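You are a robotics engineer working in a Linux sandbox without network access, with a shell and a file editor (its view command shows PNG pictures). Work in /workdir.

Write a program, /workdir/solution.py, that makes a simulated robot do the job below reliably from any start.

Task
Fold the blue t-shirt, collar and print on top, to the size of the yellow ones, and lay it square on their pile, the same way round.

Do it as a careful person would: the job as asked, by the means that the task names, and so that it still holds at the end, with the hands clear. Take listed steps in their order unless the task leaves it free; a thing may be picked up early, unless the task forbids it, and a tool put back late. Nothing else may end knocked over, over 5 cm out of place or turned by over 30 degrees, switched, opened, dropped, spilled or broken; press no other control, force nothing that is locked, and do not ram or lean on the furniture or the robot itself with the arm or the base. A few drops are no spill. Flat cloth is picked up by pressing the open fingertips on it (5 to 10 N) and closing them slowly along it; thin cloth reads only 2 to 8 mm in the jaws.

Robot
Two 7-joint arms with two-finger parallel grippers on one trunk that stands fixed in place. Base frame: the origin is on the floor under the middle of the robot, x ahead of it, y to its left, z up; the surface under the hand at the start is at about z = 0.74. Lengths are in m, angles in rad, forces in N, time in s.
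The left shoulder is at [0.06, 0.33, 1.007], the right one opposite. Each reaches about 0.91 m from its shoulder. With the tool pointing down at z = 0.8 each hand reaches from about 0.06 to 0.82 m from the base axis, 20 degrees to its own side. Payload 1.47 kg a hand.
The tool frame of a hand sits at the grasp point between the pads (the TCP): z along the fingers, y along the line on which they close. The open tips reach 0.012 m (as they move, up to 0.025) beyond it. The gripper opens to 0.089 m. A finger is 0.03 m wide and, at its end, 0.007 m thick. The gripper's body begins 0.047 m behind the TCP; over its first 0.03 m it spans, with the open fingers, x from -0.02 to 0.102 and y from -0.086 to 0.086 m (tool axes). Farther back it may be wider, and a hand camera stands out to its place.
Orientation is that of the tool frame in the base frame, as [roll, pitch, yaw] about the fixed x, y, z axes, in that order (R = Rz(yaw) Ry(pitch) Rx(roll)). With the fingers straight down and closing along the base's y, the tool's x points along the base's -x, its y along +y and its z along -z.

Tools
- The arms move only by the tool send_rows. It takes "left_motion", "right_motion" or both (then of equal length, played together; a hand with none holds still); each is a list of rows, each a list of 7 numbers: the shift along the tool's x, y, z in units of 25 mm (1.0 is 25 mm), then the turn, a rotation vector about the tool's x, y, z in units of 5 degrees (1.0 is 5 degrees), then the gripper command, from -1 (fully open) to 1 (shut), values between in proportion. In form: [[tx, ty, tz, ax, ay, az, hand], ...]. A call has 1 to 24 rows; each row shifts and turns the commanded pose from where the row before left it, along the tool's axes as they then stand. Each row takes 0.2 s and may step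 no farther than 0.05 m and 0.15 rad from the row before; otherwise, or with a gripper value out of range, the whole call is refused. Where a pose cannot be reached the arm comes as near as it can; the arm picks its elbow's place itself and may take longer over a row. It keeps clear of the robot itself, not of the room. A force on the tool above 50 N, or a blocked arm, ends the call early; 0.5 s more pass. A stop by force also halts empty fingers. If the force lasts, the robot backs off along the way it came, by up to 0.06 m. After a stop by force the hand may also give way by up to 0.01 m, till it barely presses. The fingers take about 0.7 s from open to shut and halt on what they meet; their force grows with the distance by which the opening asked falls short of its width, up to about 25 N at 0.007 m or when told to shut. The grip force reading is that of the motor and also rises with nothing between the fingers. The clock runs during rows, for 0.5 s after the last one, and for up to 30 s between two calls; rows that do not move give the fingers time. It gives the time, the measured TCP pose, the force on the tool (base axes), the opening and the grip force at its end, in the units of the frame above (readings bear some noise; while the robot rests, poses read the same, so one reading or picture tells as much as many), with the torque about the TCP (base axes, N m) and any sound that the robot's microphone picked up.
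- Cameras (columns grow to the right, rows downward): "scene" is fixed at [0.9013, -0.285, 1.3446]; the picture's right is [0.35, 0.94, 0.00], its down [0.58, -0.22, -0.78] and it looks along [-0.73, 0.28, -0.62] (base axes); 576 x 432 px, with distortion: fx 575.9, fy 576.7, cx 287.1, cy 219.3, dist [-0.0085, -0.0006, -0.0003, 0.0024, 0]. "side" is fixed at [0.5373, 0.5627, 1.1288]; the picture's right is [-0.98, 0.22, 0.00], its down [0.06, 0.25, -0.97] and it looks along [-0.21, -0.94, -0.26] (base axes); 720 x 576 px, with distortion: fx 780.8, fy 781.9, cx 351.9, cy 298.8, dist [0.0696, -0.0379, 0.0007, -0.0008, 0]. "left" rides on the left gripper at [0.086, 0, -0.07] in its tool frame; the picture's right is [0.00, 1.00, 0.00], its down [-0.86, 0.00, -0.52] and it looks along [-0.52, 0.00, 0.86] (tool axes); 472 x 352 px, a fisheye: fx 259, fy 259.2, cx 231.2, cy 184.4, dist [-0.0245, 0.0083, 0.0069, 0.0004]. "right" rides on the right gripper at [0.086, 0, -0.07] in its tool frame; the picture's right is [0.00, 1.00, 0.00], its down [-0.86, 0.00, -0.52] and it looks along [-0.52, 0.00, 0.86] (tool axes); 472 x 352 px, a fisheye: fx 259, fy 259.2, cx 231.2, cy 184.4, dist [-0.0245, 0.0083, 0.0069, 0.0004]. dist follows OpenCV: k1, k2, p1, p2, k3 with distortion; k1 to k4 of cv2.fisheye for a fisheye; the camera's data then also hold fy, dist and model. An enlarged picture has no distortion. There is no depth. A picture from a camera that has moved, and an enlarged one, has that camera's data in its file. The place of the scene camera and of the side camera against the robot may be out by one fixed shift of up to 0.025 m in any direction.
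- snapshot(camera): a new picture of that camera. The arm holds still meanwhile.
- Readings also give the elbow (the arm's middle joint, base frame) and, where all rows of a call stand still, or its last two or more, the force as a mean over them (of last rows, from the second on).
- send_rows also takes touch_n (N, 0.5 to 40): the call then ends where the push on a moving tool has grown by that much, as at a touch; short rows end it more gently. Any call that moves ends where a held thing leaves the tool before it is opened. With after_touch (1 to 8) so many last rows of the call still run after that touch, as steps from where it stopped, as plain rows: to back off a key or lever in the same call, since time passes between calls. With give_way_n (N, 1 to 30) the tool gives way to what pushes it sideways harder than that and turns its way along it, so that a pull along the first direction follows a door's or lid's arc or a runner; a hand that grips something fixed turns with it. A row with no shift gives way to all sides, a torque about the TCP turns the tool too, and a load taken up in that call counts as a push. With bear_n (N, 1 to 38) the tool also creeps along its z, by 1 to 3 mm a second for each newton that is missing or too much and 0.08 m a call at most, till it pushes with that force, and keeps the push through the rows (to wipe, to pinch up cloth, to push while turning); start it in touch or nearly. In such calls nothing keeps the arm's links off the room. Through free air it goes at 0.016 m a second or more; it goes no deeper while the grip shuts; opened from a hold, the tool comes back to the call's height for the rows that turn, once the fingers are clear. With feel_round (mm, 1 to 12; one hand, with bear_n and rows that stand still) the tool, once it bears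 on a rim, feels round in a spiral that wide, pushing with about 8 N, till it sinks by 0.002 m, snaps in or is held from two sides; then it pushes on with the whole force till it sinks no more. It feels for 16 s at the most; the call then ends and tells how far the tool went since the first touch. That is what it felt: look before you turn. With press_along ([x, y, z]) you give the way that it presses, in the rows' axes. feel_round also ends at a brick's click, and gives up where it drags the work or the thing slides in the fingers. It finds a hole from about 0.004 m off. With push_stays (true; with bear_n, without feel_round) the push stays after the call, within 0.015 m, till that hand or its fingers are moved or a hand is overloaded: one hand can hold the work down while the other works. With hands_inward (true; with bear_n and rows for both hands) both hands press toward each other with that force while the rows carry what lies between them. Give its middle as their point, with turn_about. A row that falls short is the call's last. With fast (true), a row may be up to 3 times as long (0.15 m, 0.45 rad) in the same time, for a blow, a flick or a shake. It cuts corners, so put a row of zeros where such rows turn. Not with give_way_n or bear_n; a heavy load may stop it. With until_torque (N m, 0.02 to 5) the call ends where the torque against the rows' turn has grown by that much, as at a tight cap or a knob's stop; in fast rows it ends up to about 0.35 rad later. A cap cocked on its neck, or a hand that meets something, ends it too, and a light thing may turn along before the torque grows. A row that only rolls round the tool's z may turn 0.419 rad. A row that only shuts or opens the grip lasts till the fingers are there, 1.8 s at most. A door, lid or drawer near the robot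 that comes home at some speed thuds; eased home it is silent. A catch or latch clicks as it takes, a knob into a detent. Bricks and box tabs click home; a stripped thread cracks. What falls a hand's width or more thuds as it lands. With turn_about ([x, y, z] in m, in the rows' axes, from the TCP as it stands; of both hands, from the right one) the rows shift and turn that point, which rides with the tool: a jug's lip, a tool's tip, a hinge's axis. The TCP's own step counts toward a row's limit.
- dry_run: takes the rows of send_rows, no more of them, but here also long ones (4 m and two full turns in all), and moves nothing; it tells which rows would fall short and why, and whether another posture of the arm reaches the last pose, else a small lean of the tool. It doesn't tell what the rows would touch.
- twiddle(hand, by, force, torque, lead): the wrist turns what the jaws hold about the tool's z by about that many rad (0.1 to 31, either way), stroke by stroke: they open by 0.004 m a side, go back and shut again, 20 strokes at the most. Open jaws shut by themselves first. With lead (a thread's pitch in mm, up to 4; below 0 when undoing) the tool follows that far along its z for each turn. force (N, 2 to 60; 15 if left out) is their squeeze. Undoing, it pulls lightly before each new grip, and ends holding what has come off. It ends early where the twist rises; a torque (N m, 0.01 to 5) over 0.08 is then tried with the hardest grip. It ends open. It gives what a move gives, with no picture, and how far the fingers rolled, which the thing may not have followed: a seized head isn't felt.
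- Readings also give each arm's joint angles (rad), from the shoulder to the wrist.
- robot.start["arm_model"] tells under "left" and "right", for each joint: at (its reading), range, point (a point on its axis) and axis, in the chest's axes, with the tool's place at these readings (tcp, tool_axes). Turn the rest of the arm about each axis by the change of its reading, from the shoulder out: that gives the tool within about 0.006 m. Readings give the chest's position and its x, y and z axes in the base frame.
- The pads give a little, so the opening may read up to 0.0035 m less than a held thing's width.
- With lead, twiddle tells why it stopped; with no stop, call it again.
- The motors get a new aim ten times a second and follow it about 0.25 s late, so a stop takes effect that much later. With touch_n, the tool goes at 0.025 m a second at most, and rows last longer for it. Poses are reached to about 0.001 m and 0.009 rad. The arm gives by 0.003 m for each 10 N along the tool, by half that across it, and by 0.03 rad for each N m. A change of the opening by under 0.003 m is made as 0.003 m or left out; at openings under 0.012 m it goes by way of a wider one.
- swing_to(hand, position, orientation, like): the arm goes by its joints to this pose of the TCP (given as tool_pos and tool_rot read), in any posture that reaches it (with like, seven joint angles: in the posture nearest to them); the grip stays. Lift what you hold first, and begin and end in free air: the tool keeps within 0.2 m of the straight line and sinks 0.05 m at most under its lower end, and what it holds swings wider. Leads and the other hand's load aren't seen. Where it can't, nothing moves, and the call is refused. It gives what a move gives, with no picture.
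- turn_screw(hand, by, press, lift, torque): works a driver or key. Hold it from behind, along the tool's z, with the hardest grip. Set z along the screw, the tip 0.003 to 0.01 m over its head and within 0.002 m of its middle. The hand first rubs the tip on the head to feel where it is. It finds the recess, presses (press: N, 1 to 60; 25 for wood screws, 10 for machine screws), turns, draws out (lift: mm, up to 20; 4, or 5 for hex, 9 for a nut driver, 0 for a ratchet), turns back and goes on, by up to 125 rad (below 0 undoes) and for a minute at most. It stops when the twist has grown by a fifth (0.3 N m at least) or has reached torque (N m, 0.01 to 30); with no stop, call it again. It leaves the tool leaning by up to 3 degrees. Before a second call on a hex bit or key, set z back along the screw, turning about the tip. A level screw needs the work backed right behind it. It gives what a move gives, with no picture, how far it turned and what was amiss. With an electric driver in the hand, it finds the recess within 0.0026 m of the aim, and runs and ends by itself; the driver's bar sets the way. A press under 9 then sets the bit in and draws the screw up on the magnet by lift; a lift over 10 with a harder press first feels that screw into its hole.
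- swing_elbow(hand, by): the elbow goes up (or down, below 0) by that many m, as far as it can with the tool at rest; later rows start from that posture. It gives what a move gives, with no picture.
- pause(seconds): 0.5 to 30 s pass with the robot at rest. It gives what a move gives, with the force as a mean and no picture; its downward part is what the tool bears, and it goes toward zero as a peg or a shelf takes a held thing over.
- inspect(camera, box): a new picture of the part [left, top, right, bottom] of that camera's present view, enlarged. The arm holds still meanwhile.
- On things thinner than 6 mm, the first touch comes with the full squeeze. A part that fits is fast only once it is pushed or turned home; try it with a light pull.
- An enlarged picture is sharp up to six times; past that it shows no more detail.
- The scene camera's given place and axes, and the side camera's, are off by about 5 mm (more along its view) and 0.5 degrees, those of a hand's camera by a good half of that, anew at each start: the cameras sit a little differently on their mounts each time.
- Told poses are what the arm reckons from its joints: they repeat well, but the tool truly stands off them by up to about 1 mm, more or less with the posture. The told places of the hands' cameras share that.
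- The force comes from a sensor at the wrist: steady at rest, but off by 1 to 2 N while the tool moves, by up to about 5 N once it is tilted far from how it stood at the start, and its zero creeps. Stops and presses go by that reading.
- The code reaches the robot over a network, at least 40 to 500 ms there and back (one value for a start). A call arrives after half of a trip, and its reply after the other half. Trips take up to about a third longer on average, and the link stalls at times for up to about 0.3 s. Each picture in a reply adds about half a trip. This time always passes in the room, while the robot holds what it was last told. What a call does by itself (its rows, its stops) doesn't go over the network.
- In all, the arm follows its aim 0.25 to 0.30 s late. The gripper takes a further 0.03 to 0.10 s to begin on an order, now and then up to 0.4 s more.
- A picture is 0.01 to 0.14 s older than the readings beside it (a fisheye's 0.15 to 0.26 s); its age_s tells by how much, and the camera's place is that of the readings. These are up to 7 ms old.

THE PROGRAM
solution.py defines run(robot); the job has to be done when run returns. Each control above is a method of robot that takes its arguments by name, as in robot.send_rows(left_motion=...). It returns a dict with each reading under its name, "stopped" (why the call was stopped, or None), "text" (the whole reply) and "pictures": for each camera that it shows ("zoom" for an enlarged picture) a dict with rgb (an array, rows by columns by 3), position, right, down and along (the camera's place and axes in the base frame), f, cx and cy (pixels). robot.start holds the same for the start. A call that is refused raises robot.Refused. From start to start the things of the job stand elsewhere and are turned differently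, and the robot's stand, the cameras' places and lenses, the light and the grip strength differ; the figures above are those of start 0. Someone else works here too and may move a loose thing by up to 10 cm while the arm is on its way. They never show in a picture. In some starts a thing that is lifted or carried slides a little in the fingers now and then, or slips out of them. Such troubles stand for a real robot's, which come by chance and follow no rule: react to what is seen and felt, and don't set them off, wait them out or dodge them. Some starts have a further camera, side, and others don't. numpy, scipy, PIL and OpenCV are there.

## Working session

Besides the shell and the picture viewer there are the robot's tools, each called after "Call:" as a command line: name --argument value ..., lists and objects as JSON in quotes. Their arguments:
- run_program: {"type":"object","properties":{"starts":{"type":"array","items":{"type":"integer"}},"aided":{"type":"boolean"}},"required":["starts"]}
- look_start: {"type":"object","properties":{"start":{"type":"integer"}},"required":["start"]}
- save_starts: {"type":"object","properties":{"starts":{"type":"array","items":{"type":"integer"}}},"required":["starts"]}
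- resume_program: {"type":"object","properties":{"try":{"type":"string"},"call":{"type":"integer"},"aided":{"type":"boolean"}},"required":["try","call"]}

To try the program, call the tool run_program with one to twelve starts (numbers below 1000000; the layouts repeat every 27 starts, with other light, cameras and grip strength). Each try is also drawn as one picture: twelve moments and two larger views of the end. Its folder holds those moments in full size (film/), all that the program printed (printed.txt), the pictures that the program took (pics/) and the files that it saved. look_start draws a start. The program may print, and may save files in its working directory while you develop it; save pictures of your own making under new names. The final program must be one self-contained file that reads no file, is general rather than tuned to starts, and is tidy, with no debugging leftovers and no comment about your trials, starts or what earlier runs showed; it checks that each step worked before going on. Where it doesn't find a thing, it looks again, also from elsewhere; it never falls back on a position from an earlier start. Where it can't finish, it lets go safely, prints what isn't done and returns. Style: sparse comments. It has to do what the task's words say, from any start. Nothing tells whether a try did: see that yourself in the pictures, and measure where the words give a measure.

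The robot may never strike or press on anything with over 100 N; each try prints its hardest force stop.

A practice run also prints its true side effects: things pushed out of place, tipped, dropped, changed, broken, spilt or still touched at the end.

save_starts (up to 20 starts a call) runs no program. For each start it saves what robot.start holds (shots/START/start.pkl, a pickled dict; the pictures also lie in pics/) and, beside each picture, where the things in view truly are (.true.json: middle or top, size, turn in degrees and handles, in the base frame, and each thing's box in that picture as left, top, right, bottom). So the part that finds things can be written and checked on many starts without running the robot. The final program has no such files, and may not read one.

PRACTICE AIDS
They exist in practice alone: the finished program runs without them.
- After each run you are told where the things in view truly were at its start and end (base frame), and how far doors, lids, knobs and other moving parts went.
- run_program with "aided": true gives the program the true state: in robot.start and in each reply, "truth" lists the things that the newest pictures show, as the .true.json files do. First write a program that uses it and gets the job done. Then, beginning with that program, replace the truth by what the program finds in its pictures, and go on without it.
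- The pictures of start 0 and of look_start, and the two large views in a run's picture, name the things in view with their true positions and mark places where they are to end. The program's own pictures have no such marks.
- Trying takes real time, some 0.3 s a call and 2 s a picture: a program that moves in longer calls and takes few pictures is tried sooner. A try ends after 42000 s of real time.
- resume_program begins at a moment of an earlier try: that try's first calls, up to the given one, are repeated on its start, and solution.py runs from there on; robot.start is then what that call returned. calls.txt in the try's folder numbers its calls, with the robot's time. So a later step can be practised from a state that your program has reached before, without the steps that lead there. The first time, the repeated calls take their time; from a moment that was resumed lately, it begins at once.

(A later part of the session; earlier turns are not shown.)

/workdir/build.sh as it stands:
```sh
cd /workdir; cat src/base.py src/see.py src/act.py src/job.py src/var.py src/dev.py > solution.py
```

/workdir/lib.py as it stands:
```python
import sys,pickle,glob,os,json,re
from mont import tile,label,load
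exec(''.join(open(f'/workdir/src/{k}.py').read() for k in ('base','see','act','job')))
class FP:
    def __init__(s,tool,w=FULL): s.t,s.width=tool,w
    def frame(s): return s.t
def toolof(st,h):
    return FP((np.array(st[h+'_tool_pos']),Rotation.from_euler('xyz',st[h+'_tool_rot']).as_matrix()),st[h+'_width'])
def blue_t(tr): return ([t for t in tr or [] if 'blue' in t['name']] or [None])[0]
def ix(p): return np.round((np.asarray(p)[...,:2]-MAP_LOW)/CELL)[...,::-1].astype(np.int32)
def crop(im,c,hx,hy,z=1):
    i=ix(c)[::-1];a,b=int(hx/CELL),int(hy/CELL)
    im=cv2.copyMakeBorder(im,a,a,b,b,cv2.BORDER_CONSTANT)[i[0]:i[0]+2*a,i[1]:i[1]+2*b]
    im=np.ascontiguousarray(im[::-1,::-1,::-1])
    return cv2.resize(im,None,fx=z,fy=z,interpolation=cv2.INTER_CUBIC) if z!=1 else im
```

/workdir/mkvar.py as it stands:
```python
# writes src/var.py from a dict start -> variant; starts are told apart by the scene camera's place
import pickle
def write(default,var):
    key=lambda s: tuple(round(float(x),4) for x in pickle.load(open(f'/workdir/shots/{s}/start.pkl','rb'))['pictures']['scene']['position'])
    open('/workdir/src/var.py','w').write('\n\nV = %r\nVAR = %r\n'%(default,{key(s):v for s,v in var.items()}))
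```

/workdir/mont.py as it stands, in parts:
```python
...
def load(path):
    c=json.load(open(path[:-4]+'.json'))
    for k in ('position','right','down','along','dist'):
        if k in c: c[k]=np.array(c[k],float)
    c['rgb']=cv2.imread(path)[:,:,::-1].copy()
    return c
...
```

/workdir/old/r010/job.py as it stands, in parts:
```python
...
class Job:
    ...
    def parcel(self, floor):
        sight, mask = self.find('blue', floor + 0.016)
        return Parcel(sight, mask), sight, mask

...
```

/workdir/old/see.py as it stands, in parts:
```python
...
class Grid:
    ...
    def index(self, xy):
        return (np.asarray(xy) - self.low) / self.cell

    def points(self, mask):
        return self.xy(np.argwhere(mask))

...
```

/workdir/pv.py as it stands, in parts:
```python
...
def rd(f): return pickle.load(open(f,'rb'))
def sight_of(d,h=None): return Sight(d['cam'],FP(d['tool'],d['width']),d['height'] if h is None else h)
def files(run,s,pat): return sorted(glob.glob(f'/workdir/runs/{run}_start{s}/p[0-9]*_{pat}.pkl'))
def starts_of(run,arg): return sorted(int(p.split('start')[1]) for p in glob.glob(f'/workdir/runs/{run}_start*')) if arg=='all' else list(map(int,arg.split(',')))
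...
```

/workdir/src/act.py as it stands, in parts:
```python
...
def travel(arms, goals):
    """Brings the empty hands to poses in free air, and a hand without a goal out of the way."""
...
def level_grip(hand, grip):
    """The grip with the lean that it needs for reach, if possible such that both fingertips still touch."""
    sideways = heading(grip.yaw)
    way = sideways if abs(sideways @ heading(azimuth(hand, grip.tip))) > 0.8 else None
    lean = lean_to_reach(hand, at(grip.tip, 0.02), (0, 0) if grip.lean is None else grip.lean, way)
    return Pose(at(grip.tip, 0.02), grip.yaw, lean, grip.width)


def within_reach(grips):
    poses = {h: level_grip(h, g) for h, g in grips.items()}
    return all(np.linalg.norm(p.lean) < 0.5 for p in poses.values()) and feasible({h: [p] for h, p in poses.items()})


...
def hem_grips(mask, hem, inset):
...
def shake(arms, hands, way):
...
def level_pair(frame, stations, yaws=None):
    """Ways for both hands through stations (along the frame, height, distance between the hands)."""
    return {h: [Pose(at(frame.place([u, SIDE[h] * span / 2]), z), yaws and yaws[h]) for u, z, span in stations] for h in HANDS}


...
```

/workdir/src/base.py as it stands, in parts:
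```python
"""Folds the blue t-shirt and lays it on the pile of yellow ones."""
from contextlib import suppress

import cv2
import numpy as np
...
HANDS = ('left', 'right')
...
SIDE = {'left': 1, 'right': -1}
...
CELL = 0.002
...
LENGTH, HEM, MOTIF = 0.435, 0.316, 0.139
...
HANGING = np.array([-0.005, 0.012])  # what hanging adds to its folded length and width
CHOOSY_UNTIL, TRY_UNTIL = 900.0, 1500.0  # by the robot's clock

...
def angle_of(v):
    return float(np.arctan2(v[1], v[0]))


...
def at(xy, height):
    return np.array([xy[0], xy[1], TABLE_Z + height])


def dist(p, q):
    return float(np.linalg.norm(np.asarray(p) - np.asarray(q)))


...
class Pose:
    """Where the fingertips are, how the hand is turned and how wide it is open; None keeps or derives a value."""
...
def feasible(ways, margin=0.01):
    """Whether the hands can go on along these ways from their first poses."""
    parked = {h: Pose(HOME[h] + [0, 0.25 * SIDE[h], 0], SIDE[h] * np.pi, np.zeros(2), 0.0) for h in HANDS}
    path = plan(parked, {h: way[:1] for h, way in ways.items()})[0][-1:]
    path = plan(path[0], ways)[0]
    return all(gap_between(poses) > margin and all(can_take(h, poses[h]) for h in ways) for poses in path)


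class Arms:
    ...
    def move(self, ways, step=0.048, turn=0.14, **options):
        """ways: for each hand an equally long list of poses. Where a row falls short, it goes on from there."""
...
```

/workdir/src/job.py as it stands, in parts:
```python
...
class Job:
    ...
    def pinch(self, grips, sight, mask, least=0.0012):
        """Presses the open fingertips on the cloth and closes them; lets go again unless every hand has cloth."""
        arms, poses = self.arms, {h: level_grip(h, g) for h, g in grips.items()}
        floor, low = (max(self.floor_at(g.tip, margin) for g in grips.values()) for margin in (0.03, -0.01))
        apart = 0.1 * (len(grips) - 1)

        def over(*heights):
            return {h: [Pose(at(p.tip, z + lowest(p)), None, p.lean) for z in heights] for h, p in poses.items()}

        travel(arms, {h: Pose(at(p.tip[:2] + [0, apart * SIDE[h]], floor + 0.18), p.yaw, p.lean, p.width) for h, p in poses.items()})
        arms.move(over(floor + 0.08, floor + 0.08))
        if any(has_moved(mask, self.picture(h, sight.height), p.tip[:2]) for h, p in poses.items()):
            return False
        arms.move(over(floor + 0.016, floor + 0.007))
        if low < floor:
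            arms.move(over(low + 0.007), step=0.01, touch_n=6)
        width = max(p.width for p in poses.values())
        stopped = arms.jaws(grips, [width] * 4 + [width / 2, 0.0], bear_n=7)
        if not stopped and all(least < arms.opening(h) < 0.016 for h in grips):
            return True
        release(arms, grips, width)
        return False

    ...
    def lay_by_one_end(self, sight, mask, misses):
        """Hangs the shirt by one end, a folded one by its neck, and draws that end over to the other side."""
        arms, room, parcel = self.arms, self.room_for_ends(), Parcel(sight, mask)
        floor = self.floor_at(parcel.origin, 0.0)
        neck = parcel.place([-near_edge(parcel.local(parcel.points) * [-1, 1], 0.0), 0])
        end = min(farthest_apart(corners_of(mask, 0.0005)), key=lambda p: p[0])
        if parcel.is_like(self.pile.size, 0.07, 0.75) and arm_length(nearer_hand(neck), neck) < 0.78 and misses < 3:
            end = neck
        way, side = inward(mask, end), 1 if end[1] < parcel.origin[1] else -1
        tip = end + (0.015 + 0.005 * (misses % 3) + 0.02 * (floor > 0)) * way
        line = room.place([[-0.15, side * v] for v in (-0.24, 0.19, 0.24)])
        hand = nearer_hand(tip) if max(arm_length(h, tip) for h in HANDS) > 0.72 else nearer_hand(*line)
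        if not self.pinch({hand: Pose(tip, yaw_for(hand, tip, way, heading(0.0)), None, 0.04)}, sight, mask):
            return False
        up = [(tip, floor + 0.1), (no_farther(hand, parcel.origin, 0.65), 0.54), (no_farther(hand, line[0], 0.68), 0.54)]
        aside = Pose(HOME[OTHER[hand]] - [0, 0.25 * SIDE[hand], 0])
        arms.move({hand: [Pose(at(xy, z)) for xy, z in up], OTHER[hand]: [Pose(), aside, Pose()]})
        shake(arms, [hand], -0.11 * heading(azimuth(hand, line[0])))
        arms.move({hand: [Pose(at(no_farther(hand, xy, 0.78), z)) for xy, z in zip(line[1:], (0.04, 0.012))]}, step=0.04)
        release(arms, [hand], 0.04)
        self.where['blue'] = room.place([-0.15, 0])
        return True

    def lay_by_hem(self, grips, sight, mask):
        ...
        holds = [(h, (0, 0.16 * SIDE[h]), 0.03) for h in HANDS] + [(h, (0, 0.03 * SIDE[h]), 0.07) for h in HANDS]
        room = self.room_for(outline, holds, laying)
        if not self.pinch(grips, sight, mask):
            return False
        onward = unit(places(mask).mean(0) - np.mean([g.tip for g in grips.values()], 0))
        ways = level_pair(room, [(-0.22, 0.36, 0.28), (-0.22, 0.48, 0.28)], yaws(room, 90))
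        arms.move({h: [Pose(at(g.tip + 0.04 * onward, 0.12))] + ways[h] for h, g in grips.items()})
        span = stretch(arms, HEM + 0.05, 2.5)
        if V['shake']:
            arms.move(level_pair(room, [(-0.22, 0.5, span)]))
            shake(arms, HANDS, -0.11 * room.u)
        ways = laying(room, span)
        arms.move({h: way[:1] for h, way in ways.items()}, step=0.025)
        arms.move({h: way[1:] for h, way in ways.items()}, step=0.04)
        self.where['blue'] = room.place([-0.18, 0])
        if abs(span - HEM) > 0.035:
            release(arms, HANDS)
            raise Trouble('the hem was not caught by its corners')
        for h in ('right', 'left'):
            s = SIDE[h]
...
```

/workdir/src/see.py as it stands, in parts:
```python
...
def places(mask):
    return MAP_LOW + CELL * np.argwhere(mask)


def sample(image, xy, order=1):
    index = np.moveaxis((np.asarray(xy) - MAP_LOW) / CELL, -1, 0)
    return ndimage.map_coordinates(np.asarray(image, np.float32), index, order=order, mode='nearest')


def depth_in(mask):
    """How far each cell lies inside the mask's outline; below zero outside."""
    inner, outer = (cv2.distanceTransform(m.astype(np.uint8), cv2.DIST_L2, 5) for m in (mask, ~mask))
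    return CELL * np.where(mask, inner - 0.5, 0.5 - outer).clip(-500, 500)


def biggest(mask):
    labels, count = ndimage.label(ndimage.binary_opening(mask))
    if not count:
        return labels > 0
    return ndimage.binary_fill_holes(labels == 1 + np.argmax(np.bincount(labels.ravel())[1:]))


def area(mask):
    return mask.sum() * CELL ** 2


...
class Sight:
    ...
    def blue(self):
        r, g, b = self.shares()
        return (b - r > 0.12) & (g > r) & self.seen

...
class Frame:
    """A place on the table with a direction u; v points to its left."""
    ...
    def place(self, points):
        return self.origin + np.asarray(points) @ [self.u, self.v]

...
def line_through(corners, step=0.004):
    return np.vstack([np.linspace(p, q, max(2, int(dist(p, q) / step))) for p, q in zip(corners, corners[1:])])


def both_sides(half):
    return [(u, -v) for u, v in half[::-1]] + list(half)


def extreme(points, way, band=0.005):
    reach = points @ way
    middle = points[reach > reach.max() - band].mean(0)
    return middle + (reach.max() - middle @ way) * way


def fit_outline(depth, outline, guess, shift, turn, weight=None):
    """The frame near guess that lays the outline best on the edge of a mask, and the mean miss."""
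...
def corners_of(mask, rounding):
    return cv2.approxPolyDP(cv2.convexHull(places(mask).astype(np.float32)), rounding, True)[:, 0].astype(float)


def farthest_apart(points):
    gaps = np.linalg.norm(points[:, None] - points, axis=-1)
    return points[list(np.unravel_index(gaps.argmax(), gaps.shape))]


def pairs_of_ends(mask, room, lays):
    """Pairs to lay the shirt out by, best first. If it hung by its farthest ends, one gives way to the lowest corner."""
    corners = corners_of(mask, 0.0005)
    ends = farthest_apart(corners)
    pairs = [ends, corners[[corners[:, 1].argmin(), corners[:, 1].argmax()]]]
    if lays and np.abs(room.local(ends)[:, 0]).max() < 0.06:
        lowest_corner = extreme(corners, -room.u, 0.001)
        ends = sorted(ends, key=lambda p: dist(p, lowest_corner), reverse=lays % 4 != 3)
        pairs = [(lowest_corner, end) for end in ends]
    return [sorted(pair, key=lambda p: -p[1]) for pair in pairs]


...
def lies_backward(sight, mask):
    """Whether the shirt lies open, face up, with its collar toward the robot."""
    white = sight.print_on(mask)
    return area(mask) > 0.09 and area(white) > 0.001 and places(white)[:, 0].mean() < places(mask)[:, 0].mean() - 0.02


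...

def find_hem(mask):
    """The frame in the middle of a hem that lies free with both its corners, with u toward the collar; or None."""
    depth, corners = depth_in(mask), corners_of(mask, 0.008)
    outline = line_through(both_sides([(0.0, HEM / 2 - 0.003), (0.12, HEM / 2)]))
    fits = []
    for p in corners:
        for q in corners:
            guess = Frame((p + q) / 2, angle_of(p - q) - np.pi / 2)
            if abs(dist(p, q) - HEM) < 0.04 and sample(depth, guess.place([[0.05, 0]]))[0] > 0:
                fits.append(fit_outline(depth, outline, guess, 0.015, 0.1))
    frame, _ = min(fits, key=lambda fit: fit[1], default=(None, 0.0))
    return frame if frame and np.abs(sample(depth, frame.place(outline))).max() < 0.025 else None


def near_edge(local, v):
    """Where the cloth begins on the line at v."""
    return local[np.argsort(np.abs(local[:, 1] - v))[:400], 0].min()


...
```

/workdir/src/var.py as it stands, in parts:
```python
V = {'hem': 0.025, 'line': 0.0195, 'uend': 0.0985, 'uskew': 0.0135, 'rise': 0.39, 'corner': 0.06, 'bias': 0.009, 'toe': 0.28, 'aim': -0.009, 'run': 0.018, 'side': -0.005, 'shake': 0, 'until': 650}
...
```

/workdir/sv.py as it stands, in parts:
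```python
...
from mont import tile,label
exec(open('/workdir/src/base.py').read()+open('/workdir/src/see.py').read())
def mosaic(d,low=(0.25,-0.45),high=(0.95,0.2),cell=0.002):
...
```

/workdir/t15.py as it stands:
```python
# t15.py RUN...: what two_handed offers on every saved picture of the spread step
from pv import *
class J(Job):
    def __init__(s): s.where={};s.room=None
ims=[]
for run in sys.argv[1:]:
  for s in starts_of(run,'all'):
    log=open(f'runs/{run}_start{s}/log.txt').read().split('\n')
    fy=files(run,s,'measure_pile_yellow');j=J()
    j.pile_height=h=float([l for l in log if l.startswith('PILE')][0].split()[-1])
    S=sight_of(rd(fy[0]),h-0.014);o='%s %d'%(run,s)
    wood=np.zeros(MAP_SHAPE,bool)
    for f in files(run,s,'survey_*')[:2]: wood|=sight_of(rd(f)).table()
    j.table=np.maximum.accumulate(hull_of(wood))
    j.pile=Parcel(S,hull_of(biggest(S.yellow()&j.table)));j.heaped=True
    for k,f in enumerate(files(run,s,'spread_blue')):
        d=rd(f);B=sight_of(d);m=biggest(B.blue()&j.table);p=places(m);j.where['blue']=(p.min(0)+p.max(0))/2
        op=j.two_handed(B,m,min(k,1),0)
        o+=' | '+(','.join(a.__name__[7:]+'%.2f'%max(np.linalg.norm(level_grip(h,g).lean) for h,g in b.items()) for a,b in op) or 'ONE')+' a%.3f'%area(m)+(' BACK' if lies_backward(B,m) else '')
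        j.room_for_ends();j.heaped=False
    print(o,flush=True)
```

View /workdir/v/a.png

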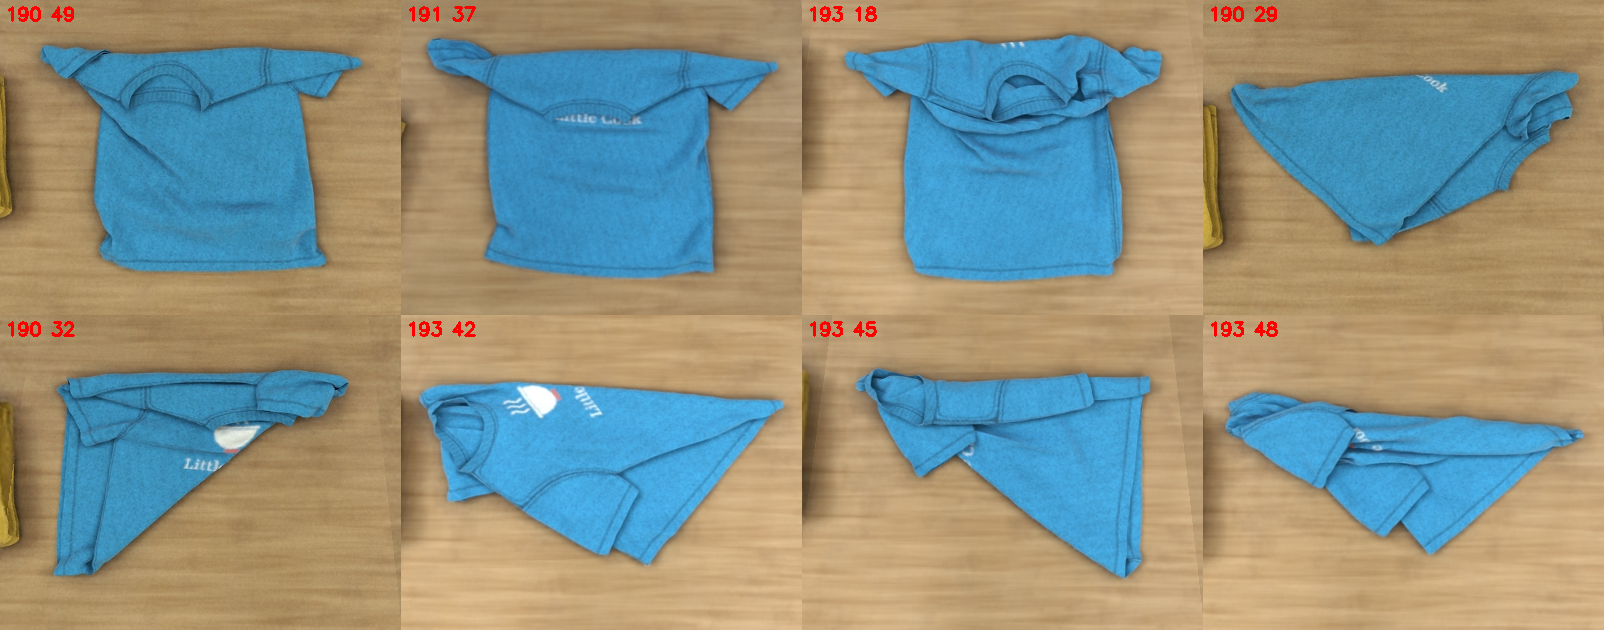

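```bash
cd /workdir; cat > t18.py <<'E'
# features of hem candidates, with truth labels
from pv import *
rows=[]
for run in ('021','023','025'):
  for s in starts_of(run,'all'):
    for f in files(run,s,'spread_blue'):
        d=rd(f);t=blue_t(d['truth'])
        if not t: continue
        m=biggest(sight_of(d).blue());depth,corners=depth_in(m),corners_of(m,0.008);P=places(m);oc=np.array(t['own_corners'])[:,:2]
        outline = line_through(both_sides([(0.0, HEM / 2 - 0.003), (0.12, HEM / 2)]))
        for p in corners:
            for q in corners:
                g=Frame((p+q)/2,angle_of(p-q)-np.pi/2)
                if abs(dist(p,q)-HEM)<0.05 and sample(depth,g.place([[0.05,0]]))[0]>0 and abs(g.u[0])>0.5:
                    F,c=fit_outline(depth,outline,g,0.015,0.1)
                    full=np.abs(sample(depth,F.place(outline))).max();e=sample(depth,line_through([p,q]))
                    sh=[(np.linalg.norm(P-x,axis=1)<0.06).sum()*CELL**2/0.06**2*2*57.3 for x in (p,q)]
                    lab=''.join('HHCC'[np.argmin(np.linalg.norm(oc-x,axis=1))] if np.linalg.norm(oc-x,axis=1).min()<0.045 else '-' for x in (p,q))
                    if np.abs(e).max()<0.025: rows.append((lab,run,s,os.path.basename(f)[:3],dist(p,q),full,e.min(),e.max(),min(sh),max(sh),area(m),np.degrees(g.angle)))
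pickle.dump(rows,open('/tmp/rows.pkl','wb'))
for r in sorted(rows,key=lambda r:(r[0]!='HH',r[5])):
    if (r[0]=='HH' and r[5]>0.016) or (r[0]!='HH' and (r[5]<0.04 or (max(-r[6],r[7])<0.014 and r[8]<65 and abs(r[4]-HEM)<0.04))): print('%s %s %d %s len %.3f full %.3f edge %.3f %.3f sharp %3d %3d area %.3f ang %4.0f'%r)
print(sum(r[0]=='HH' for r in rows))
E
python3 t18.py
```

```text
HH 025 189 p36 len 0.299 full 0.018 edge -0.000 0.009 sharp  94  98 area 0.106 ang   14
HH 021 164 p30 len 0.278 full 0.019 edge -0.000 0.005 sharp 107 112 area 0.133 ang -181
HH 025 198 p53 len 0.290 full 0.020 edge 0.001 0.018 sharp 109 125 area 0.102 ang    3
HH 025 194 p46 len 0.306 full 0.024 edge 0.001 0.020 sharp  97 119 area 0.103 ang   -7
HH 025 190 p49 len 0.304 full 0.026 edge 0.001 0.016 sharp  86 118 area 0.096 ang   -1
HH 025 193 p18 len 0.272 full 0.029 edge 0.001 0.015 sharp 114 127 area 0.103 ang   -1
HH 025 190 p29 len 0.293 full 0.064 edge 0.001 0.019 sharp  92 129 area 0.073 ang  -45
HH 025 193 p42 len 0.291 full 0.082 edge -0.004 0.002 sharp  59 108 area 0.078 ang   49
HH 025 190 p35 len 0.294 full 0.083 edge 0.001 0.008 sharp  56 117 area 0.053 ang  -44
HH 025 191 p31 len 0.269 full 0.100 edge -0.007 0.004 sharp  57 105 area 0.072 ang   53
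HH 025 190 p41 len 0.266 full 0.105 edge -0.004 0.006 sharp  45 120 area 0.040 ang  -30
HH 025 193 p48 len 0.268 full 0.114 edge -0.010 0.003 sharp  46 101 area 0.055 ang   38
C- 025 189 p36 len 0.356 full 0.021 edge 0.001 0.011 sharp  69  82 area 0.106 ang -179
C- 021 165 p11 len 0.330 full 0.021 edge 0.001 0.013 sharp  83 107 area 0.064 ang -180
C- 021 165 p17 len 0.334 full 0.022 edge 0.001 0.008 sharp  85  96 area 0.107 ang -178
C- 021 165 p14 len 0.284 full 0.026 edge -0.003 0.008 sharp 117 129 area 0.064 ang -179
C- 021 165 p14 len 0.298 full 0.027 edge -0.002 0.020 sharp 103 129 area 0.064 ang -182
-C 025 191 p43 len 0.310 full 0.031 edge -0.007 0.001 sharp 109 171 area 0.107 ang -180
C- 023 183 p07 len 0.354 full 0.035 edge -0.022 0.002 sharp 125 167 area 0.098 ang -181
C- 025 191 p07 len 0.336 full 0.036 edge -0.023 0.008 sharp 121 168 area 0.095 ang -179
-C 025 198 p07 len 0.328 full 0.036 edge -0.018 0.007 sharp  87 171 area 0.096 ang -174
C- 025 194 p25 len 0.266 full 0.037 edge -0.014 0.016 sharp 112 123 area 0.055 ang -157
CC 023 179 p07 len 0.362 full 0.037 edge -0.019 0.011 sharp  95 167 area 0.096 ang -179
C- 025 204 p07 len 0.336 full 0.038 edge -0.021 0.011 sharp 111 164 area 0.095 ang -179
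C- 021 163 p07 len 0.348 full 0.038 edge -0.024 0.006 sharp 108 165 area 0.099 ang -178
-- 025 193 p12 len 0.328 full 0.038 edge 0.000 0.023 sharp 124 144 area 0.051 ang   -9
-C 025 195 p32 len 0.359 full 0.039 edge -0.008 0.015 sharp 108 113 area 0.061 ang -159
-- 025 195 p23 len 0.319 full 0.040 edge -0.004 0.009 sharp 119 121 area 0.049 ang -199
-C 025 193 p18 len 0.319 full 0.055 edge -0.004 0.007 sharp  62 160 area 0.103 ang -176
-- 025 190 p49 len 0.306 full 0.061 edge -0.008 0.005 sharp  61 174 area 0.096 ang -180
C- 025 195 p26 len 0.345 full 0.067 edge -0.007 0.012 sharp  44 177 area 0.097 ang -185
-C 025 192 p29 len 0.326 full 0.076 edge -0.001 0.011 sharp  54 173 area 0.105 ang -177
HC 025 193 p59 len 0.329 full 0.078 edge -0.012 0.006 sharp  62 103 area 0.054 ang  -30
-C 025 194 p31 len 0.310 full 0.080 edge -0.004 0.004 sharp  61 175 area 0.106 ang -171
HC 025 190 p35 len 0.280 full 0.083 edge -0.003 0.007 sharp  56 119 area 0.053 ang  -46
-H 025 190 p41 len 0.338 full 0.092 edge -0.009 0.007 sharp  45 141 area 0.040 ang -174
-C 025 192 p41 len 0.289 full 0.093 edge -0.001 0.007 sharp  58 178 area 0.088 ang -176
-C 025 194 p46 len 0.306 full 0.096 edge -0.002 0.010 sharp  50 174 area 0.103 ang -178
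60
```

```bash
cd /workdir; mkdir -p old/src_025; cp src/{base,see,act,job,dev}.py old/src_025/; python3 - <<'E'
s=open('src/see.py').read()
a=s.index('def find_hem');b=s.index('def near_edge')
s=s[:a]+'''def find_hem(mask):
    """The frame in the middle of a straight hem that faces the robot, with u toward the collar; or None."""
    depth, corners, found = depth_in(mask), corners_of(mask, 0.008), []
    for p in corners:
        for q in corners:
            hem, excess = Frame((p + q) / 2, angle_of(p - q) - np.pi / 2), dist(p, q) - HEM
            if -0.05 < excess < 0.025 and hem.u[0] > 0.55 and area(mask) > 0.052:
                edge = sample(depth, line_through([p, q]))
                if edge.min() > -0.012 and edge.max() < 0.022:
                    found.append((abs(excess), hem))
    return min(found, key=lambda f: f[0])[1] if found else None


'''+s[b:]
open('src/see.py','w').write(s)
E
cat > t19.py <<'E'
from pv import *
src=open('old/src_025/see.py').read();old={**globals()};exec(src[src.index('def find_hem'):src.index('def near_edge')],old)
for run in ('017','019','021','023','025'):
  o=''
  for s in starts_of(run,'all'):
    for k,f in enumerate(files(run,s,'spread_blue')):
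        d=rd(f);t=blue_t(d['truth'])
        if not t: continue
        m=biggest(sight_of(d).blue());oc=np.array(t['own_corners'])[:,:2];h=find_hem(m);h0=old['find_hem'](m)
        if h:
            g=hem_grips(m,h,0.008);lab=''.join('HHCC'[np.argmin(np.linalg.norm(oc-x.tip,axis=1))] if np.linalg.norm(oc-x.tip,axis=1).min()<0.045 else '-' for x in g.values())
            if h0 and lab=='HH':
                g0=hem_grips(m,h0,0.008);o+=' %d'%(1000*max(dist(g[x].tip,g0[x].tip) for x in g))
            else: print(run,s,os.path.basename(f)[:3],'new',lab,'ang %d area %.3f reach %d'%(np.degrees(h.angle),area(m),within_reach(g)),[round(np.degrees(x.yaw)) for x in g.values()])
        elif h0: print(run,s,os.path.basename(f)[:3],'lost')
  print(run,o)
E
python3 t19.py; python3 -c "
import pickle,numpy as np
R=[r for r in pickle.load(open('/tmp/rows.pkl','rb')) if r[0]=='HH' and r[3]=='p07']
for k in (4,6,7): print(np.sort([r[k] for r in R]).round(3))"
```

```text
017  0 0 0 0 0 0 0 0 0 0 0 0
019  0 0 0 0 0 0 0 0 0 0 0 0
021 164 p30 new -C ang -1 area 0.133 reach 1 [44, -46]
021 165 p14 new HH ang -2 area 0.064 reach 1 [43, -47]
021 166 p17 lost
021 166 p19 lost
021 168 p35 new C- ang 2 area 0.087 reach 1 [48, -42]
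021 168 p53 new C- ang -10 area 0.084 reach 1 [34, -56]
021  0 0 0 248 0 0 0 3 0 0 0 0 0 0 0
023  0 0 0 0 0 0 0 0 0 0 0
025 189 p18 new C- ang 33 area 0.060 reach 1 [79, -11]
025 189 p23 new -C ang -44 area 0.059 reach 1 [0, -90]
025 189 p30 new -H ang 6 area 0.060 reach 1 [52, -38]
025 190 p29 new HH ang -44 area 0.073 reach 1 [0, -90]
025 190 p32 new HC ang 1 area 0.060 reach 1 [47, -43]
025 190 p35 new HH ang -43 area 0.053 reach 1 [1, -89]
025 190 p49 new HH ang 0 area 0.096 reach 1 [45, -45]
025 191 p31 new HH ang 53 area 0.072 reach 1 [98, 8]
025 191 p37 new HH ang -2 area 0.103 reach 1 [42, -48]
025 192 p15 new CC ang 4 area 0.060 reach 1 [50, -40]
025 192 p41 new -C ang 3 area 0.088 reach 1 [49, -41]
025 193 p18 new HH ang 4 area 0.103 reach 1 [49, -41]
025 193 p34 new -- ang 0 area 0.053 reach 1 [45, -45]
025 193 p37 new H- ang -5 area 0.055 reach 1 [39, -51]
025 193 p42 new HH ang 49 area 0.078 reach 1 [94, 4]
025 193 p48 new -H ang -32 area 0.055 reach 1 [13, -77]
025 193 p54 new -H ang -5 area 0.055 reach 1 [40, -50]
025 193 p59 new HC ang 1 area 0.054 reach 1 [47, -43]
025 194 p40 new CH ang -2 area 0.083 reach 1 [42, -48]
025 195 p32 new CC ang -5 area 0.061 reach 1 [40, -50]
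025 198 p30 new -- ang 4 area 0.068 reach 1 [49, -41]
025 198 p42 new H- ang -8 area 0.054 reach 1 [36, -54]
025  0 0 0 0 0 0 0 0 0 0 1 0 0 0 0 0 0 0 0 0 0 0
[0.297 0.298 0.298 0.298 0.299 0.299 0.301 0.301 0.301 0.302 0.303 0.303
 0.303 0.304 0.304 0.304 0.304 0.305 0.305 0.305 0.305 0.306 0.306 0.307
 0.307 0.307 0.307 0.307 0.308 0.31  0.31  0.311 0.311]
[-0.003 -0.002 -0.001 -0.001 -0.001 -0.001 -0.    -0.    -0.    -0.
 -0.     0.     0.     0.     0.     0.     0.     0.     0.     0.
  0.001  0.001  0.001  0.001  0.001  0.001  0.001  0.001  0.001  0.001
  0.001  0.001  0.001]
[0.004 0.005 0.005 0.006 0.006 0.007 0.007 0.007 0.007 0.008 0.008 0.008
 0.008 0.008 0.008 0.008 0.008 0.008 0.008 0.008 0.008 0.008 0.008 0.009
 0.009 0.009 0.009 0.009 0.009 0.01  0.01  0.011 0.011]
```

```bash
cd /workdir; python3 - <<'E'
s=open('src/see.py').read()
a=s.index('def find_hem');b=s.index('def near_edge')
s=s[:a]+'''def find_hem(mask):
    """The frame in the middle of a hem that faces the robot, with u toward the collar; or None."""
    depth, corners, found = depth_in(mask), corners_of(mask, 0.008), []
    for p, q in permutations(corners, 2):
        hem, excess = Frame((p + q) / 2, angle_of(p - q) - np.pi / 2), dist(p, q) - HEM
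        edge = sample(depth, line_through([p, q]))
        flanks = sample(depth, hem.place(both_sides([(0.06, HEM / 2), (0.12, HEM / 2)])))
        if -0.05 < excess < 0.025 and hem.u[0] > 0.55 and edge.min() > -0.012 and edge.max() < 0.022:
            if np.abs(flanks).max() < 0.035 or hem.u[0] < 0.82:  # it slants where the shirt hung by one of its corners
                found.append((abs(excess), hem))
    return min(found, key=lambda f: f[0])[1] if found and area(mask) > 0.07 else None


'''+s[b:]
open('src/see.py','w').write(s)
s=open('src/base.py').read()
s=s.replace("from contextlib import suppress\n","from contextlib import suppress\nfrom itertools import permutations\n")
open('src/base.py','w').write(s)
E
python3 t19.py
```

```text
017  0 0 0 0 0 0 0 0 0 0 0 0
019  0 0 0 0 0 0 0 0 0 0 0 0
021 164 p30 lost
021 165 p11 lost
021 166 p17 lost
021 166 p19 lost
021  0 0 0 0 0 0 0 0 0 0 0 0 0 0
023  0 0 0 0 0 0 0 0 0 0 0
025 190 p29 new HH ang -44 area 0.073 reach 1 [0, -90]
025 190 p49 new HH ang 0 area 0.096 reach 1 [44, -46]
025 191 p31 new HH ang 53 area 0.072 reach 1 [98, 8]
025 191 p37 new HH ang -2 area 0.103 reach 1 [42, -48]
025 192 p41 new C- ang -47 area 0.088 reach 1 [-3, -93]
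025 193 p18 new HH ang -1 area 0.103 reach 1 [44, -46]
025 193 p42 new HH ang 49 area 0.078 reach 1 [94, 4]
025  0 0 0 0 0 0 0 0 0 0 1 1 0 0 0 0 0 0 0 0 0 0
```

```bash
cd /workdir; python3 - <<'E'
def sub(f,*pairs):
    s=open('src/'+f).read()
    for a,b in pairs:
        assert s.count(a)==1,(f,a,s.count(a))
        s=s.replace(a,b)
    open('src/'+f,'w').write(s)
sub('base.py',("CHOOSY_UNTIL, TRY_UNTIL = 900.0, 1500.0","CHOOSY_UNTIL, TRY_UNTIL = 1100.0, 1900.0"))
sub('see.py',("""    pairs = [ends, corners[[corners[:, 1].argmin(), corners[:, 1].argmax()]]]
""","""    sides = corners[[corners[:, 1].argmin(), corners[:, 1].argmax()]]
    pairs = [sides, ends] if area(mask) > 0.09 else [ends, sides]
"""))
sub('act.py',("""def within_reach(grips):
    poses = {h: level_grip(h, g) for h, g in grips.items()}
    return all(np.linalg.norm(p.lean) < 0.5 for p in poses.values()) and feasible({h: [p] for h, p in poses.items()})
""","""def hovering(poses, floor):
    apart = 0.1 * (len(poses) - 1)
    return {h: Pose(at(p.tip[:2] + [0, apart * SIDE[h]], floor + 0.18), p.yaw, p.lean, p.width) for h, p in poses.items()}


def within_reach(grips):
    poses = {h: level_grip(h, g) for h, g in grips.items()}
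    ways = {h: [above, Pose(at(p.tip, 0.08), None, p.lean), p] for (h, p), above in zip(poses.items(), hovering(poses, 0.0).values())}
    return all(np.linalg.norm(p.lean) < 0.5 for p in poses.values()) and feasible(ways)
"""))
sub('job.py',("""        apart = 0.1 * (len(grips) - 1)

""","\n"),
("""        travel(arms, {h: Pose(at(p.tip[:2] + [0, apart * SIDE[h]], floor + 0.18), p.yaw, p.lean, p.width) for h, p in poses.items()})
""","""        travel(arms, hovering(poses, floor))
"""),
("[width] * 4 + [width / 2, 0.0]","[width] * 4 + ([(width + 0.015) / 2, 0.015, 0.0] if V['fine'] else [width / 2, 0.0])"),
("""        end = min(farthest_apart(corners_of(mask, 0.0005)), key=lambda p: p[0])
        if parcel.is_like""","""        end = min(farthest_apart(corners_of(mask, 0.0005)), key=lambda p: p[0])
        if lies_backward(sight, mask):
            cuffs = [extreme(parcel.points, np.array([0.0, s])) for s in (-1, 1)]
            end = max(cuffs, key=lambda p: abs(p[1] - parcel.points[:, 1].mean()))
        elif parcel.is_like"""),
("line = room.place([[-0.15, side * v] for v","line = room.place([[-0.15, side * v - 0.03] for v"),
("Hangs the shirt by one end, a folded one by its neck, and draws that end over to the other side.","Hangs the shirt by one end and draws that end over to the other side, which also turns it round."),
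("""        if V['shake']:
            arms.move(level_pair(room, [(-0.22, 0.5, span)]))
            shake(arms, HANDS, -0.11 * room.u)
""",""))
import mkvar
mkvar.write(dict(hem=.025,line=.0195,uend=.106,uskew=.006,rise=.39,corner=.06,bias=.009,toe=.28,aim=-.007,run=.019,side=-.005,fine=1,until=900,tries=5),{})
E
sh build.sh; python3 fake5.py again=1 2>&1 | cut -c1-200; python3 t15.py 021 023 025 | cut -c1-330
```

```text
0 room 0.60 -0.21   0 e0.084 p0.040 ends:l0.0r0.0/25 room 0.70 -0.15   5 e0.063 p0.040 _hem:l0.0r0.0/116 ides:r0.0 ides:r0.0 half:l0.2r0.2/69 over:l0.2r0.2/47 room 0.68 -0.21   0 e0.074 p0.052 _end:r0
1 room 0.64 -0.11   0 e0.072 p0.050 ends:l0.0r0.0/24 room 0.76 -0.06   5 e0.071 p0.029 _hem:l0.0r0.0/116 ides:r0.0 ides:r0.0 half:l0.2r0.2/69 over:l0.2r0.2/47 room 0.73 -0.09   0 e0.072 p0.046 _end:l0
2 room 0.64 -0.06   0 e0.168 p0.042 ends:l0.0r0.0/58 room 0.66 -0.02   0 e0.068 p0.049 _hem:l0.0r0.0/116 ides:r0.0 ides:l0.0 half:l0.2r0.2/69 over:l0.2r0.2/47 room 0.64 -0.06   0 e0.078 p0.042 _end:l0
3 room 0.55 -0.26   0 e0.080 p0.049 ends:l0.0r0.0/25 room 0.66 -0.20   5 e0.069 p0.043 _hem:l0.0r0.0/108 ides:r0.0 ides:r0.0 half:l0.2r0.2/69 over:l0.2r0.2/47 room 0.63 -0.25   0 e0.070 p0.043 _end:r0
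4 room 0.56 -0.22   0 e0.076 p0.049 ends:l0.0r0.0/21 room 0.68 -0.16   5 e0.075 p0.037 _hem:l0.0r0.0/116 ides:r0.0 ides:r0.0 half:l0.2r0.2/69 over:l0.2r0.2/47 room 0.65 -0.21   0 e0.076 p0.044 _end:l0
5 room 0.60 -0.05   0 e0.082 p0.045 ends:l0.0r0.0/58 room 0.71 -0.06   0 e0.072 p0.050 _hem:l0.0r0.0/116 ides:r0.0 ides:r0.0 half:l0.2r0.2/69 over:l0.2r0.2/47 room 0.68 -0.05   0 e0.072 p0.053 _end:l0
6 room 0.60 -0.16   0 e0.134 p0.045 ends:l0.0r0.0/59 room 0.66 -0.10   5 e0.073 p0.046 _hem:l0.0r0.0/116 ides:r0.0 ides:r0.0 half:l0.2r0.2/69 over:l0.2r0.2/47 room 0.63 -0.16   0 e0.074 p0.049 _end:r0
7 room 0.75 -0.33  10 e0.059 p0.035 ends:l0.1r0.0/31 room 0.81 -0.20  25 e0.047 p0.019 _hem:l0.0r0.0/103 ides:r0.0 ides:r0.0 half:l0.2r0.2/62 TROUBLE the shirt is not folded square to the size of the 
8 room 0.64 -0.06   0 e0.172 p0.045 ends:l0.0r0.0/25 room 0.66 -0.04   5 e0.071 p0.027 _hem:l0.0r0.0/116 ides:r0.0 ides:r0.0 half:l0.2r0.2/69 over:l0.2r0.2/47 room 0.63 -0.08   0 e0.072 p0.052 _end:l0
9 room 0.64 -0.11   0 e0.074 p0.045 ends:l0.0r0.0/59 room 0.75 -0.04   0 e0.064 p0.042 _hem:l0.0r0.0/116 ides:r0.0 ides:l0.0 half:l0.2r0.2/69 over:l0.2r0.2/47 room 0.73 -0.12   0 e0.074 p0.047 _end:l0
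10 room 0.59 -0.21   0 e0.068 p0.051 ends:l0.0r0.0/25 room 0.71 -0.11   5 e0.067 p0.041 _hem:l0.0r0.0/116 ides:r0.0 ides:r0.0 half:l0.2r0.2/69 over:l0.2r0.2/47 room 0.68 -0.20   0 e0.068 p0.046 _end:l
11 room 0.55 -0.33   0 e0.080 p0.050 ends:l0.0r0.0/24 room 0.66 -0.25  15 e0.075 p0.042 _hem:l0.0r0.0/102 ides:r0.0 ides:r0.0 half:l0.2r0.2/69 TROUBLE the shirt is not folded square to the size of the
12 room 0.59 -0.20   0 e0.070 p0.046 ends:l0.0r0.0/58 room 0.71 -0.14   5 e0.069 p0.042 _hem:l0.0r0.0/116 ides:r0.0 ides:r0.0 half:l0.2r0.2/69 over:l0.2r0.2/47 room 0.68 -0.19   0 e0.070 p0.051 _end:r
13 room 0.59 -0.20   0 e0.078 p0.045 ends:l0.0r0.0/25 room 0.70 -0.15  10 e0.068 p0.043 _hem:l0.0r0.0/116 ides:r0.0 ides:r0.0 half:l0.2r0.2/70 over:l0.2r0.2/47 room 0.67 -0.19   0 e0.068 p0.042 _end:r
14 room 0.64 -0.11   0 e0.076 p0.050 ends:l0.0r0.0/25 room 0.75 -0.11   5 e0.065 p0.044 _hem:l0.0r0.0/116 ides:r0.0 ides:r0.0 half:l0.2r0.2/69 over:l0.2r0.2/47 room 0.73 -0.10   0 e0.076 p0.045 _end:l
15 room 0.59 -0.38   0 e0.070 p0.048 ends:l0.0r0.0/25 room 0.73 -0.29  20 e0.102 p0.037 _hem:l0.0r0.0/101 ides:r0.0 ides:r0.0 half:l0.2r0.2/51 TROUBLE the shirt is not folded square to the size of the
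16 room 0.60 -0.19   0 e0.084 p0.044 ends:l0.0r0.0/24 room 0.71 -0.14   5 e0.073 p0.028 _hem:l0.0r0.0/116 ides:r0.0 ides:r0.0 half:l0.2r0.2/69 over:l0.2r0.2/47 room 0.68 -0.18   0 e0.074 p0.048 _end:l
17 room 0.60 -0.18   0 e0.140 p0.042 ends:l0.0r0.0/59 room 0.65 -0.15   5 e0.069 p0.049 _hem:l0.0r0.0/116 ides:r0.0 ides:r0.0 half:l0.2r0.2/69 over:l0.2r0.2/47 room 0.63 -0.18   0 e0.080 p0.043 _end:l
18 room 0.55 -0.21   0 e0.078 p0.049 ends:l0.0r0.0/25 room 0.66 -0.12   5 e0.067 p0.043 _hem:l0.0r0.0/116 ides:r0.0 ides:r0.0 half:l0.2r0.2/69 over:l0.2r0.2/47 room 0.63 -0.21   0 e0.068 p0.048 _end:l
19 room 0.57 0.00   0 e0.084 p0.254 ends:l0.0r0.0/60 room 0.67 0.01   0 e0.064 p0.224 _hem:l0.0r0.0/116 ides:r0.0 ides:l0.0 half:l0.2r0.2/69 over:l0.2r0.2/47 room 0.65 0.00   0 e0.074 p0.268 _end:l0.0
20 room 0.69 0.00   0 e0.074 p0.053 ends:l0.0r0.0/61 room 0.80 0.00   0 e0.064 p0.093 _hem:l0.0r0.0/116 ides:r0.0 ides:l0.0 half:l0.2r0.2/69 over:l0.2r0.2/47 room 0.78 0.00   0 e0.074 p0.061 _end:l0.0
21 room 0.65 0.00   0 e0.132 p0.042 ends:l0.0r0.0/25 room 0.71 0.00   0 e0.072 p0.085 _hem:l0.0r0.0/116 ides:r0.0 ides:l0.0 half:l0.2r0.2/69 over:l0.2r0.2/47 room 0.68 -0.01   0 e0.072 p0.054 _end:l0.
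22 room 0.63 -0.04   0 e0.112 p0.050 ends:l0.0r0.0/25 room 0.71 -0.05   0 e0.072 p0.051 _hem:l0.0r0.0/116 ides:r0.0 ides:r0.0 half:l0.2r0.2/69 over:l0.2r0.2/47 room 0.68 -0.03   0 e0.072 p0.044 _end:l
23 room 0.62 -0.10   0 e0.096 p0.047 ends:l0.0r0.0/25 room 0.71 -0.10   5 e0.065 p0.043 _hem:l0.0r0.0/116 ides:r0.0 ides:r0.0 half:l0.2r0.2/69 over:l0.2r0.2/47 room 0.69 -0.10   0 e0.076 p0.052 _end:l
24 room 0.64 -0.10   0 e0.072 p0.043 ends:l0.0r0.0/60 room 0.76 -0.09   5 e0.071 p0.050 _hem:l0.0r0.0/116 ides:r0.0 ides:r0.0 half:l0.2r0.2/69 over:l0.2r0.2/47 room 0.73 -0.09   0 e0.072 p0.047 _end:l
25 room 0.73 -0.17   0 e0.072 p0.049 ends:l0.0r0.0/59 room 0.83 -0.07   5 e0.051 p0.033 _hem:l0.0r0.0/116 ides:r0.0 ides:r0.0 half:l0.2r0.2/69 over:l0.2r0.2/47 room 0.81 -0.15   0 e0.062 p0.040 _end:l
26 room 0.68 -0.23   0 e0.068 p0.050 ends:l0.0r0.0/59 room 0.79 -0.12  10 e0.058 p0.039 _hem:l0.0r0.0/116 ides:r0.0 ides:r0.0 half:l0.2r0.2/70 over:l0.2r0.2/47 room 0.78 -0.20   5 e0.065 p0.033 _end:l
021 162 | ends0.00,ends0.00 a0.029 | hem0.00,ends0.00,ends0.00 a0.096 | ONE a0.030
021 163 | ends0.00,ends0.00 a0.030 | hem0.00,ends0.00,ends0.00 a0.099 | ONE a0.043 | ONE a0.043
021 164 | ends0.00,ends0.00 a0.029 | hem0.00,ends0.00,ends0.00 a0.098 | ends0.00 a0.091 | ends0.00,ends0.00 a0.133
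021 165 | ends0.00,ends0.00 a0.029 | ONE a0.035 | ends0.00,ends0.00 a0.064 | ends0.00,ends0.00 a0.064 | hem0.00,ends0.00,ends0.08 a0.107 | ends0.00 a0.063
021 166 | ends0.00 a0.029 | hem0.00,ends0.00,ends0.00 a0.095 | ends0.00,ends0.00 a0.046 | ends0.00,ends0.00 a0.083 | ends0.00,ends0.00 a0.130 | ends0.00,ends0.00 a0.130
021 167 | ends0.00,ends0.00 a0.030 | hem0.00,ends0.00,ends0.00 a0.099 | ONE a0.038 | ends0.00,ends0.00 a0.064 | ends0.00,ends0.00 a0.050 | ends0.00 a0.090 | hem0.00,ends0.00,ends0.00 a0.122
021 168 | ends0.00,ends0.00 a0.030 | hem0.00,ends0.00,ends0.00 a0.098 | ONE a0.030 | ONE a0.042 | ends0.00,ends0.00 a0.095 | ends0.00,ends0.00 a0.110 | ends0.00 a0.087 | ends0.00 a0.078 | ends0.00,ends0.00 a0.118 | ends0.00,ends0.00 a0.088 | ends0.00 a0.091 | ends0.00,ends0.00 a0.107 | ends0.00 a0.084 | ends0.00 a0.087 | ends0.0
021 169 | ends0.12 a0.029 | hem0.00,ends0.30,ends0.20 a0.095
021 170 | ends0.00,ends0.00 a0.029 | hem0.00,ends0.00,ends0.00 a0.096 | ends0.00,ends0.00 a0.046 | hem0.00,ends0.00,ends0.00 a0.103
021 181 | ends0.00,ends0.00 a0.029 | hem0.00,ends0.00,ends0.00 a0.097
021 182 | ends0.03,ends0.03 a0.030 | hem0.00,ends0.00,ends0.00 a0.099 | ends0.35 a0.062 | ONE a0.067
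021 187 | ends0.00,ends0.00 a0.028 | hem0.00,ends0.18,ends0.00 a0.095
023 171 | ends0.00,ends0.00 a0.029 | hem0.00,ends0.00 a0.099
023 172 | ends0.00 a0.028 | hem0.00,ends0.00,ends0.00 a0.099
023 173 | ends0.00,ends0.00 a0.029 | hem0.00,ends0.00,ends0.00 a0.095
023 174 | ends0.00,ends0.00 a0.029 | hem0.00,ends0.00,ends0.00 a0.100
023 175 | ends0.00,ends0.00 a0.029 | hem0.00,ends0.00,ends0.00 a0.099
023 176 | ends0.00 a0.030 | hem0.00,ends0.00,ends0.00 a0.099
023 177 | ends0.00,ends0.00 a0.029
023 178 | ends0.00 a0.029 | hem0.00,ends0.00,ends0.00 a0.098
023 179 | ends0.00,ends0.00 a0.029 | hem0.00,ends0.00,ends0.00 a0.096
023 180 | ends0.00,ends0.00 a0.029 | hem0.00,ends0.00,ends0.00 a0.094
023 183 | ends0.00,ends0.00 a0.029 | hem0.00,ends0.00 a0.098
023 188 | ends0.00,ends0.00 a0.030 | hem0.00,ends0.18,ends0.00 a0.097
025 189 | ends0.00,ends0.00 a0.028 | hem0.00,ends0.00,ends0.00 a0.097 | ends0.30,ends0.28 a0.059 | ONE a0.060 | ends0.00,ends0.00 a0.059 | ONE a0.059 | ends0.00,ends0.00 a0.054 | ONE a0.042 | ends0.00,ends0.00 a0.060 | ends0.05 a0.075 | hem0.00,ends0.03,ends0.03 a0.106
025 190 | ends0.00,ends0.05 a0.029 | hem0.00,ends0.00,ends0.00 a0.097 | ONE a0.037 | ONE a0.042 | ends0.00,ends0.00 a0.045 | ends0.00,ends0.00 a0.046 | hem0.00,ends0.00 a0.073 | ends0.00,ends0.00 a0.060 | ends0.00 a0.053 | ends0.00,ends0.00 a0.055 | ONE a0.040 | ends0.00,ends0.00 a0.053 | ends0.00 a0.083 | hem0.00,ends0.00,ends0
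025 191 | ends0.00,ends0.00 a0.030 | hem0.00,ends0.00,ends0.00 a0.095 | ONE a0.043 | ends0.00,ends0.00 a0.044 | ends0.00,ends0.00 a0.056 | hem0.00,ends0.00,ends0.00 a0.072 | ends0.00 a0.079 | hem0.00,ends0.00,ends0.00 a0.103 | ends0.00 a0.082 | hem0.00,ends0.00,ends0.00 a0.107
025 192 | ends0.00,ends0.00 a0.029 | ONE a0.036 | ends0.00,ends0.00 a0.048 | ends0.00,ends0.00 a0.053 | ends0.00,ends0.00 a0.060 | ONE a0.043 | ends0.00,ends0.00 a0.065 | ends0.00,ends0.00 a0.097 | ends0.00,ends0.03 a0.098 | hem0.00,ends0.00 a0.105 | ONE a0.109 BACK | ends0.00,ends0.00 a0.049 | ends0.00,ends0.00 a0.111 | hem0.00
025 193 | ends0.00 a0.029 | hem0.00,ends0.00,ends0.00 a0.098 | ONE a0.048 | ends0.00,ends0.00 a0.051 | ends0.00,ends0.00 a0.070 | hem0.00,ends0.00,ends0.00 a0.103 | ends0.00 a0.089 | ends0.00 a0.089 | ends0.00 a0.087 | hem0.00,ends0.03,ends0.00 a0.106 | ONE a0.110 BACK | ends0.00,ends0.00 a0.053 | ONE a0.055 | ends0.00,ends0.00 
025 194 | ends0.00,ends0.00 a0.030 | hem0.00,ends0.00,ends0.00 a0.097 | ONE a0.034 | ONE a0.040 | ONE a0.046 | ONE a0.045 | ends0.00,ends0.00 a0.055 | ends0.00,ends0.00 a0.086 | hem0.00,ends0.00,ends0.00 a0.106 | ONE a0.107 BACK | ends0.00,ends0.00 a0.048 | ends0.00 a0.083 | ends0.00 a0.104 | hem0.00,ends0.00 a0.103
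025 195 | ends0.00,ends0.00 a0.029 | hem0.00,ends0.00,ends0.00 a0.096 | ONE a0.032 | ends0.00,ends0.00 a0.049 | hem0.00,ends0.00 a0.097 | ONE a0.109 BACK | ends0.00,ends0.00 a0.061 | hem0.00,ends0.00,ends0.00 a0.105
025 196 | ends0.12 a0.029 | hem0.00,ends0.37,ends0.23 a0.097
025 197 | ends0.00,ends0.00 a0.029 | hem0.00,ends0.00,ends0.00 a0.097
025 198 | ends0.00,ends0.00 a0.029 | hem0.00,ends0.00,ends0.00 a0.096 | ONE a0.036 | ONE a0.028 | ends0.00,ends0.00 a0.045 | ends0.00,ends0.00 a0.068 | ends0.00 a0.087 | hem0.00,ends0.00,ends0.00 a0.112 | ONE a0.117 BACK | ends0.00,ends0.00 a0.054 | ONE a0.070 | ends0.00,ends0.00 a0.056 | ends0.12 a0.071 | hem0.00,ends0.00,ends0
025 200 | ends0.00,ends0.00 a0.029 | hem0.00,ends0.00,ends0.00 a0.096
025 204 | ends0.00,ends0.00 a0.029 | hem0.00,ends0.08,ends0.00 a0.095
```

```bash
cd /workdir; sed -i 's/for p in poses.values()) and feasible(ways)$/for p in poses.values()) and feasible(ways, 0.005)/' src/act.py; grep -n "feasible(ways, 0.005)" src/act.py; python3 - <<'E'
import mkvar
mkvar.write(dict(hem=.025,line=.0195,uend=.106,uskew=.006,rise=.39,corner=.06,bias=.009,toe=.28,aim=-.007,run=.019,side=-.005,fine=1,until=800,tries=5),
{199:dict(fault='strip'),201:dict(fault='parcel'),202:dict(fault='final'),203:dict(fault=('lay_by_ends',1,3,['right'])),205:dict(fault=('lay_by_hem',1,3,['left'])),206:dict(fault=('fold_in_half',1,4,['right']))})
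E
sh build.sh; python3 fake5.py 0 | cut -c1-200; cp solution.py old/sol_026.py
```

```text
53:    return all(np.linalg.norm(p.lean) < 0.5 for p in poses.values()) and feasible(ways, 0.005)
0 room 0.60 -0.21   0 e0.084 p0.040 ends:l0.0r0.0/25 room 0.70 -0.15   5 e0.063 p0.040 _hem:l0.0r0.0/116 ides:r0.0 ides:r0.0 half:l0.2r0.2/69 over:l0.2r0.2/47 
```

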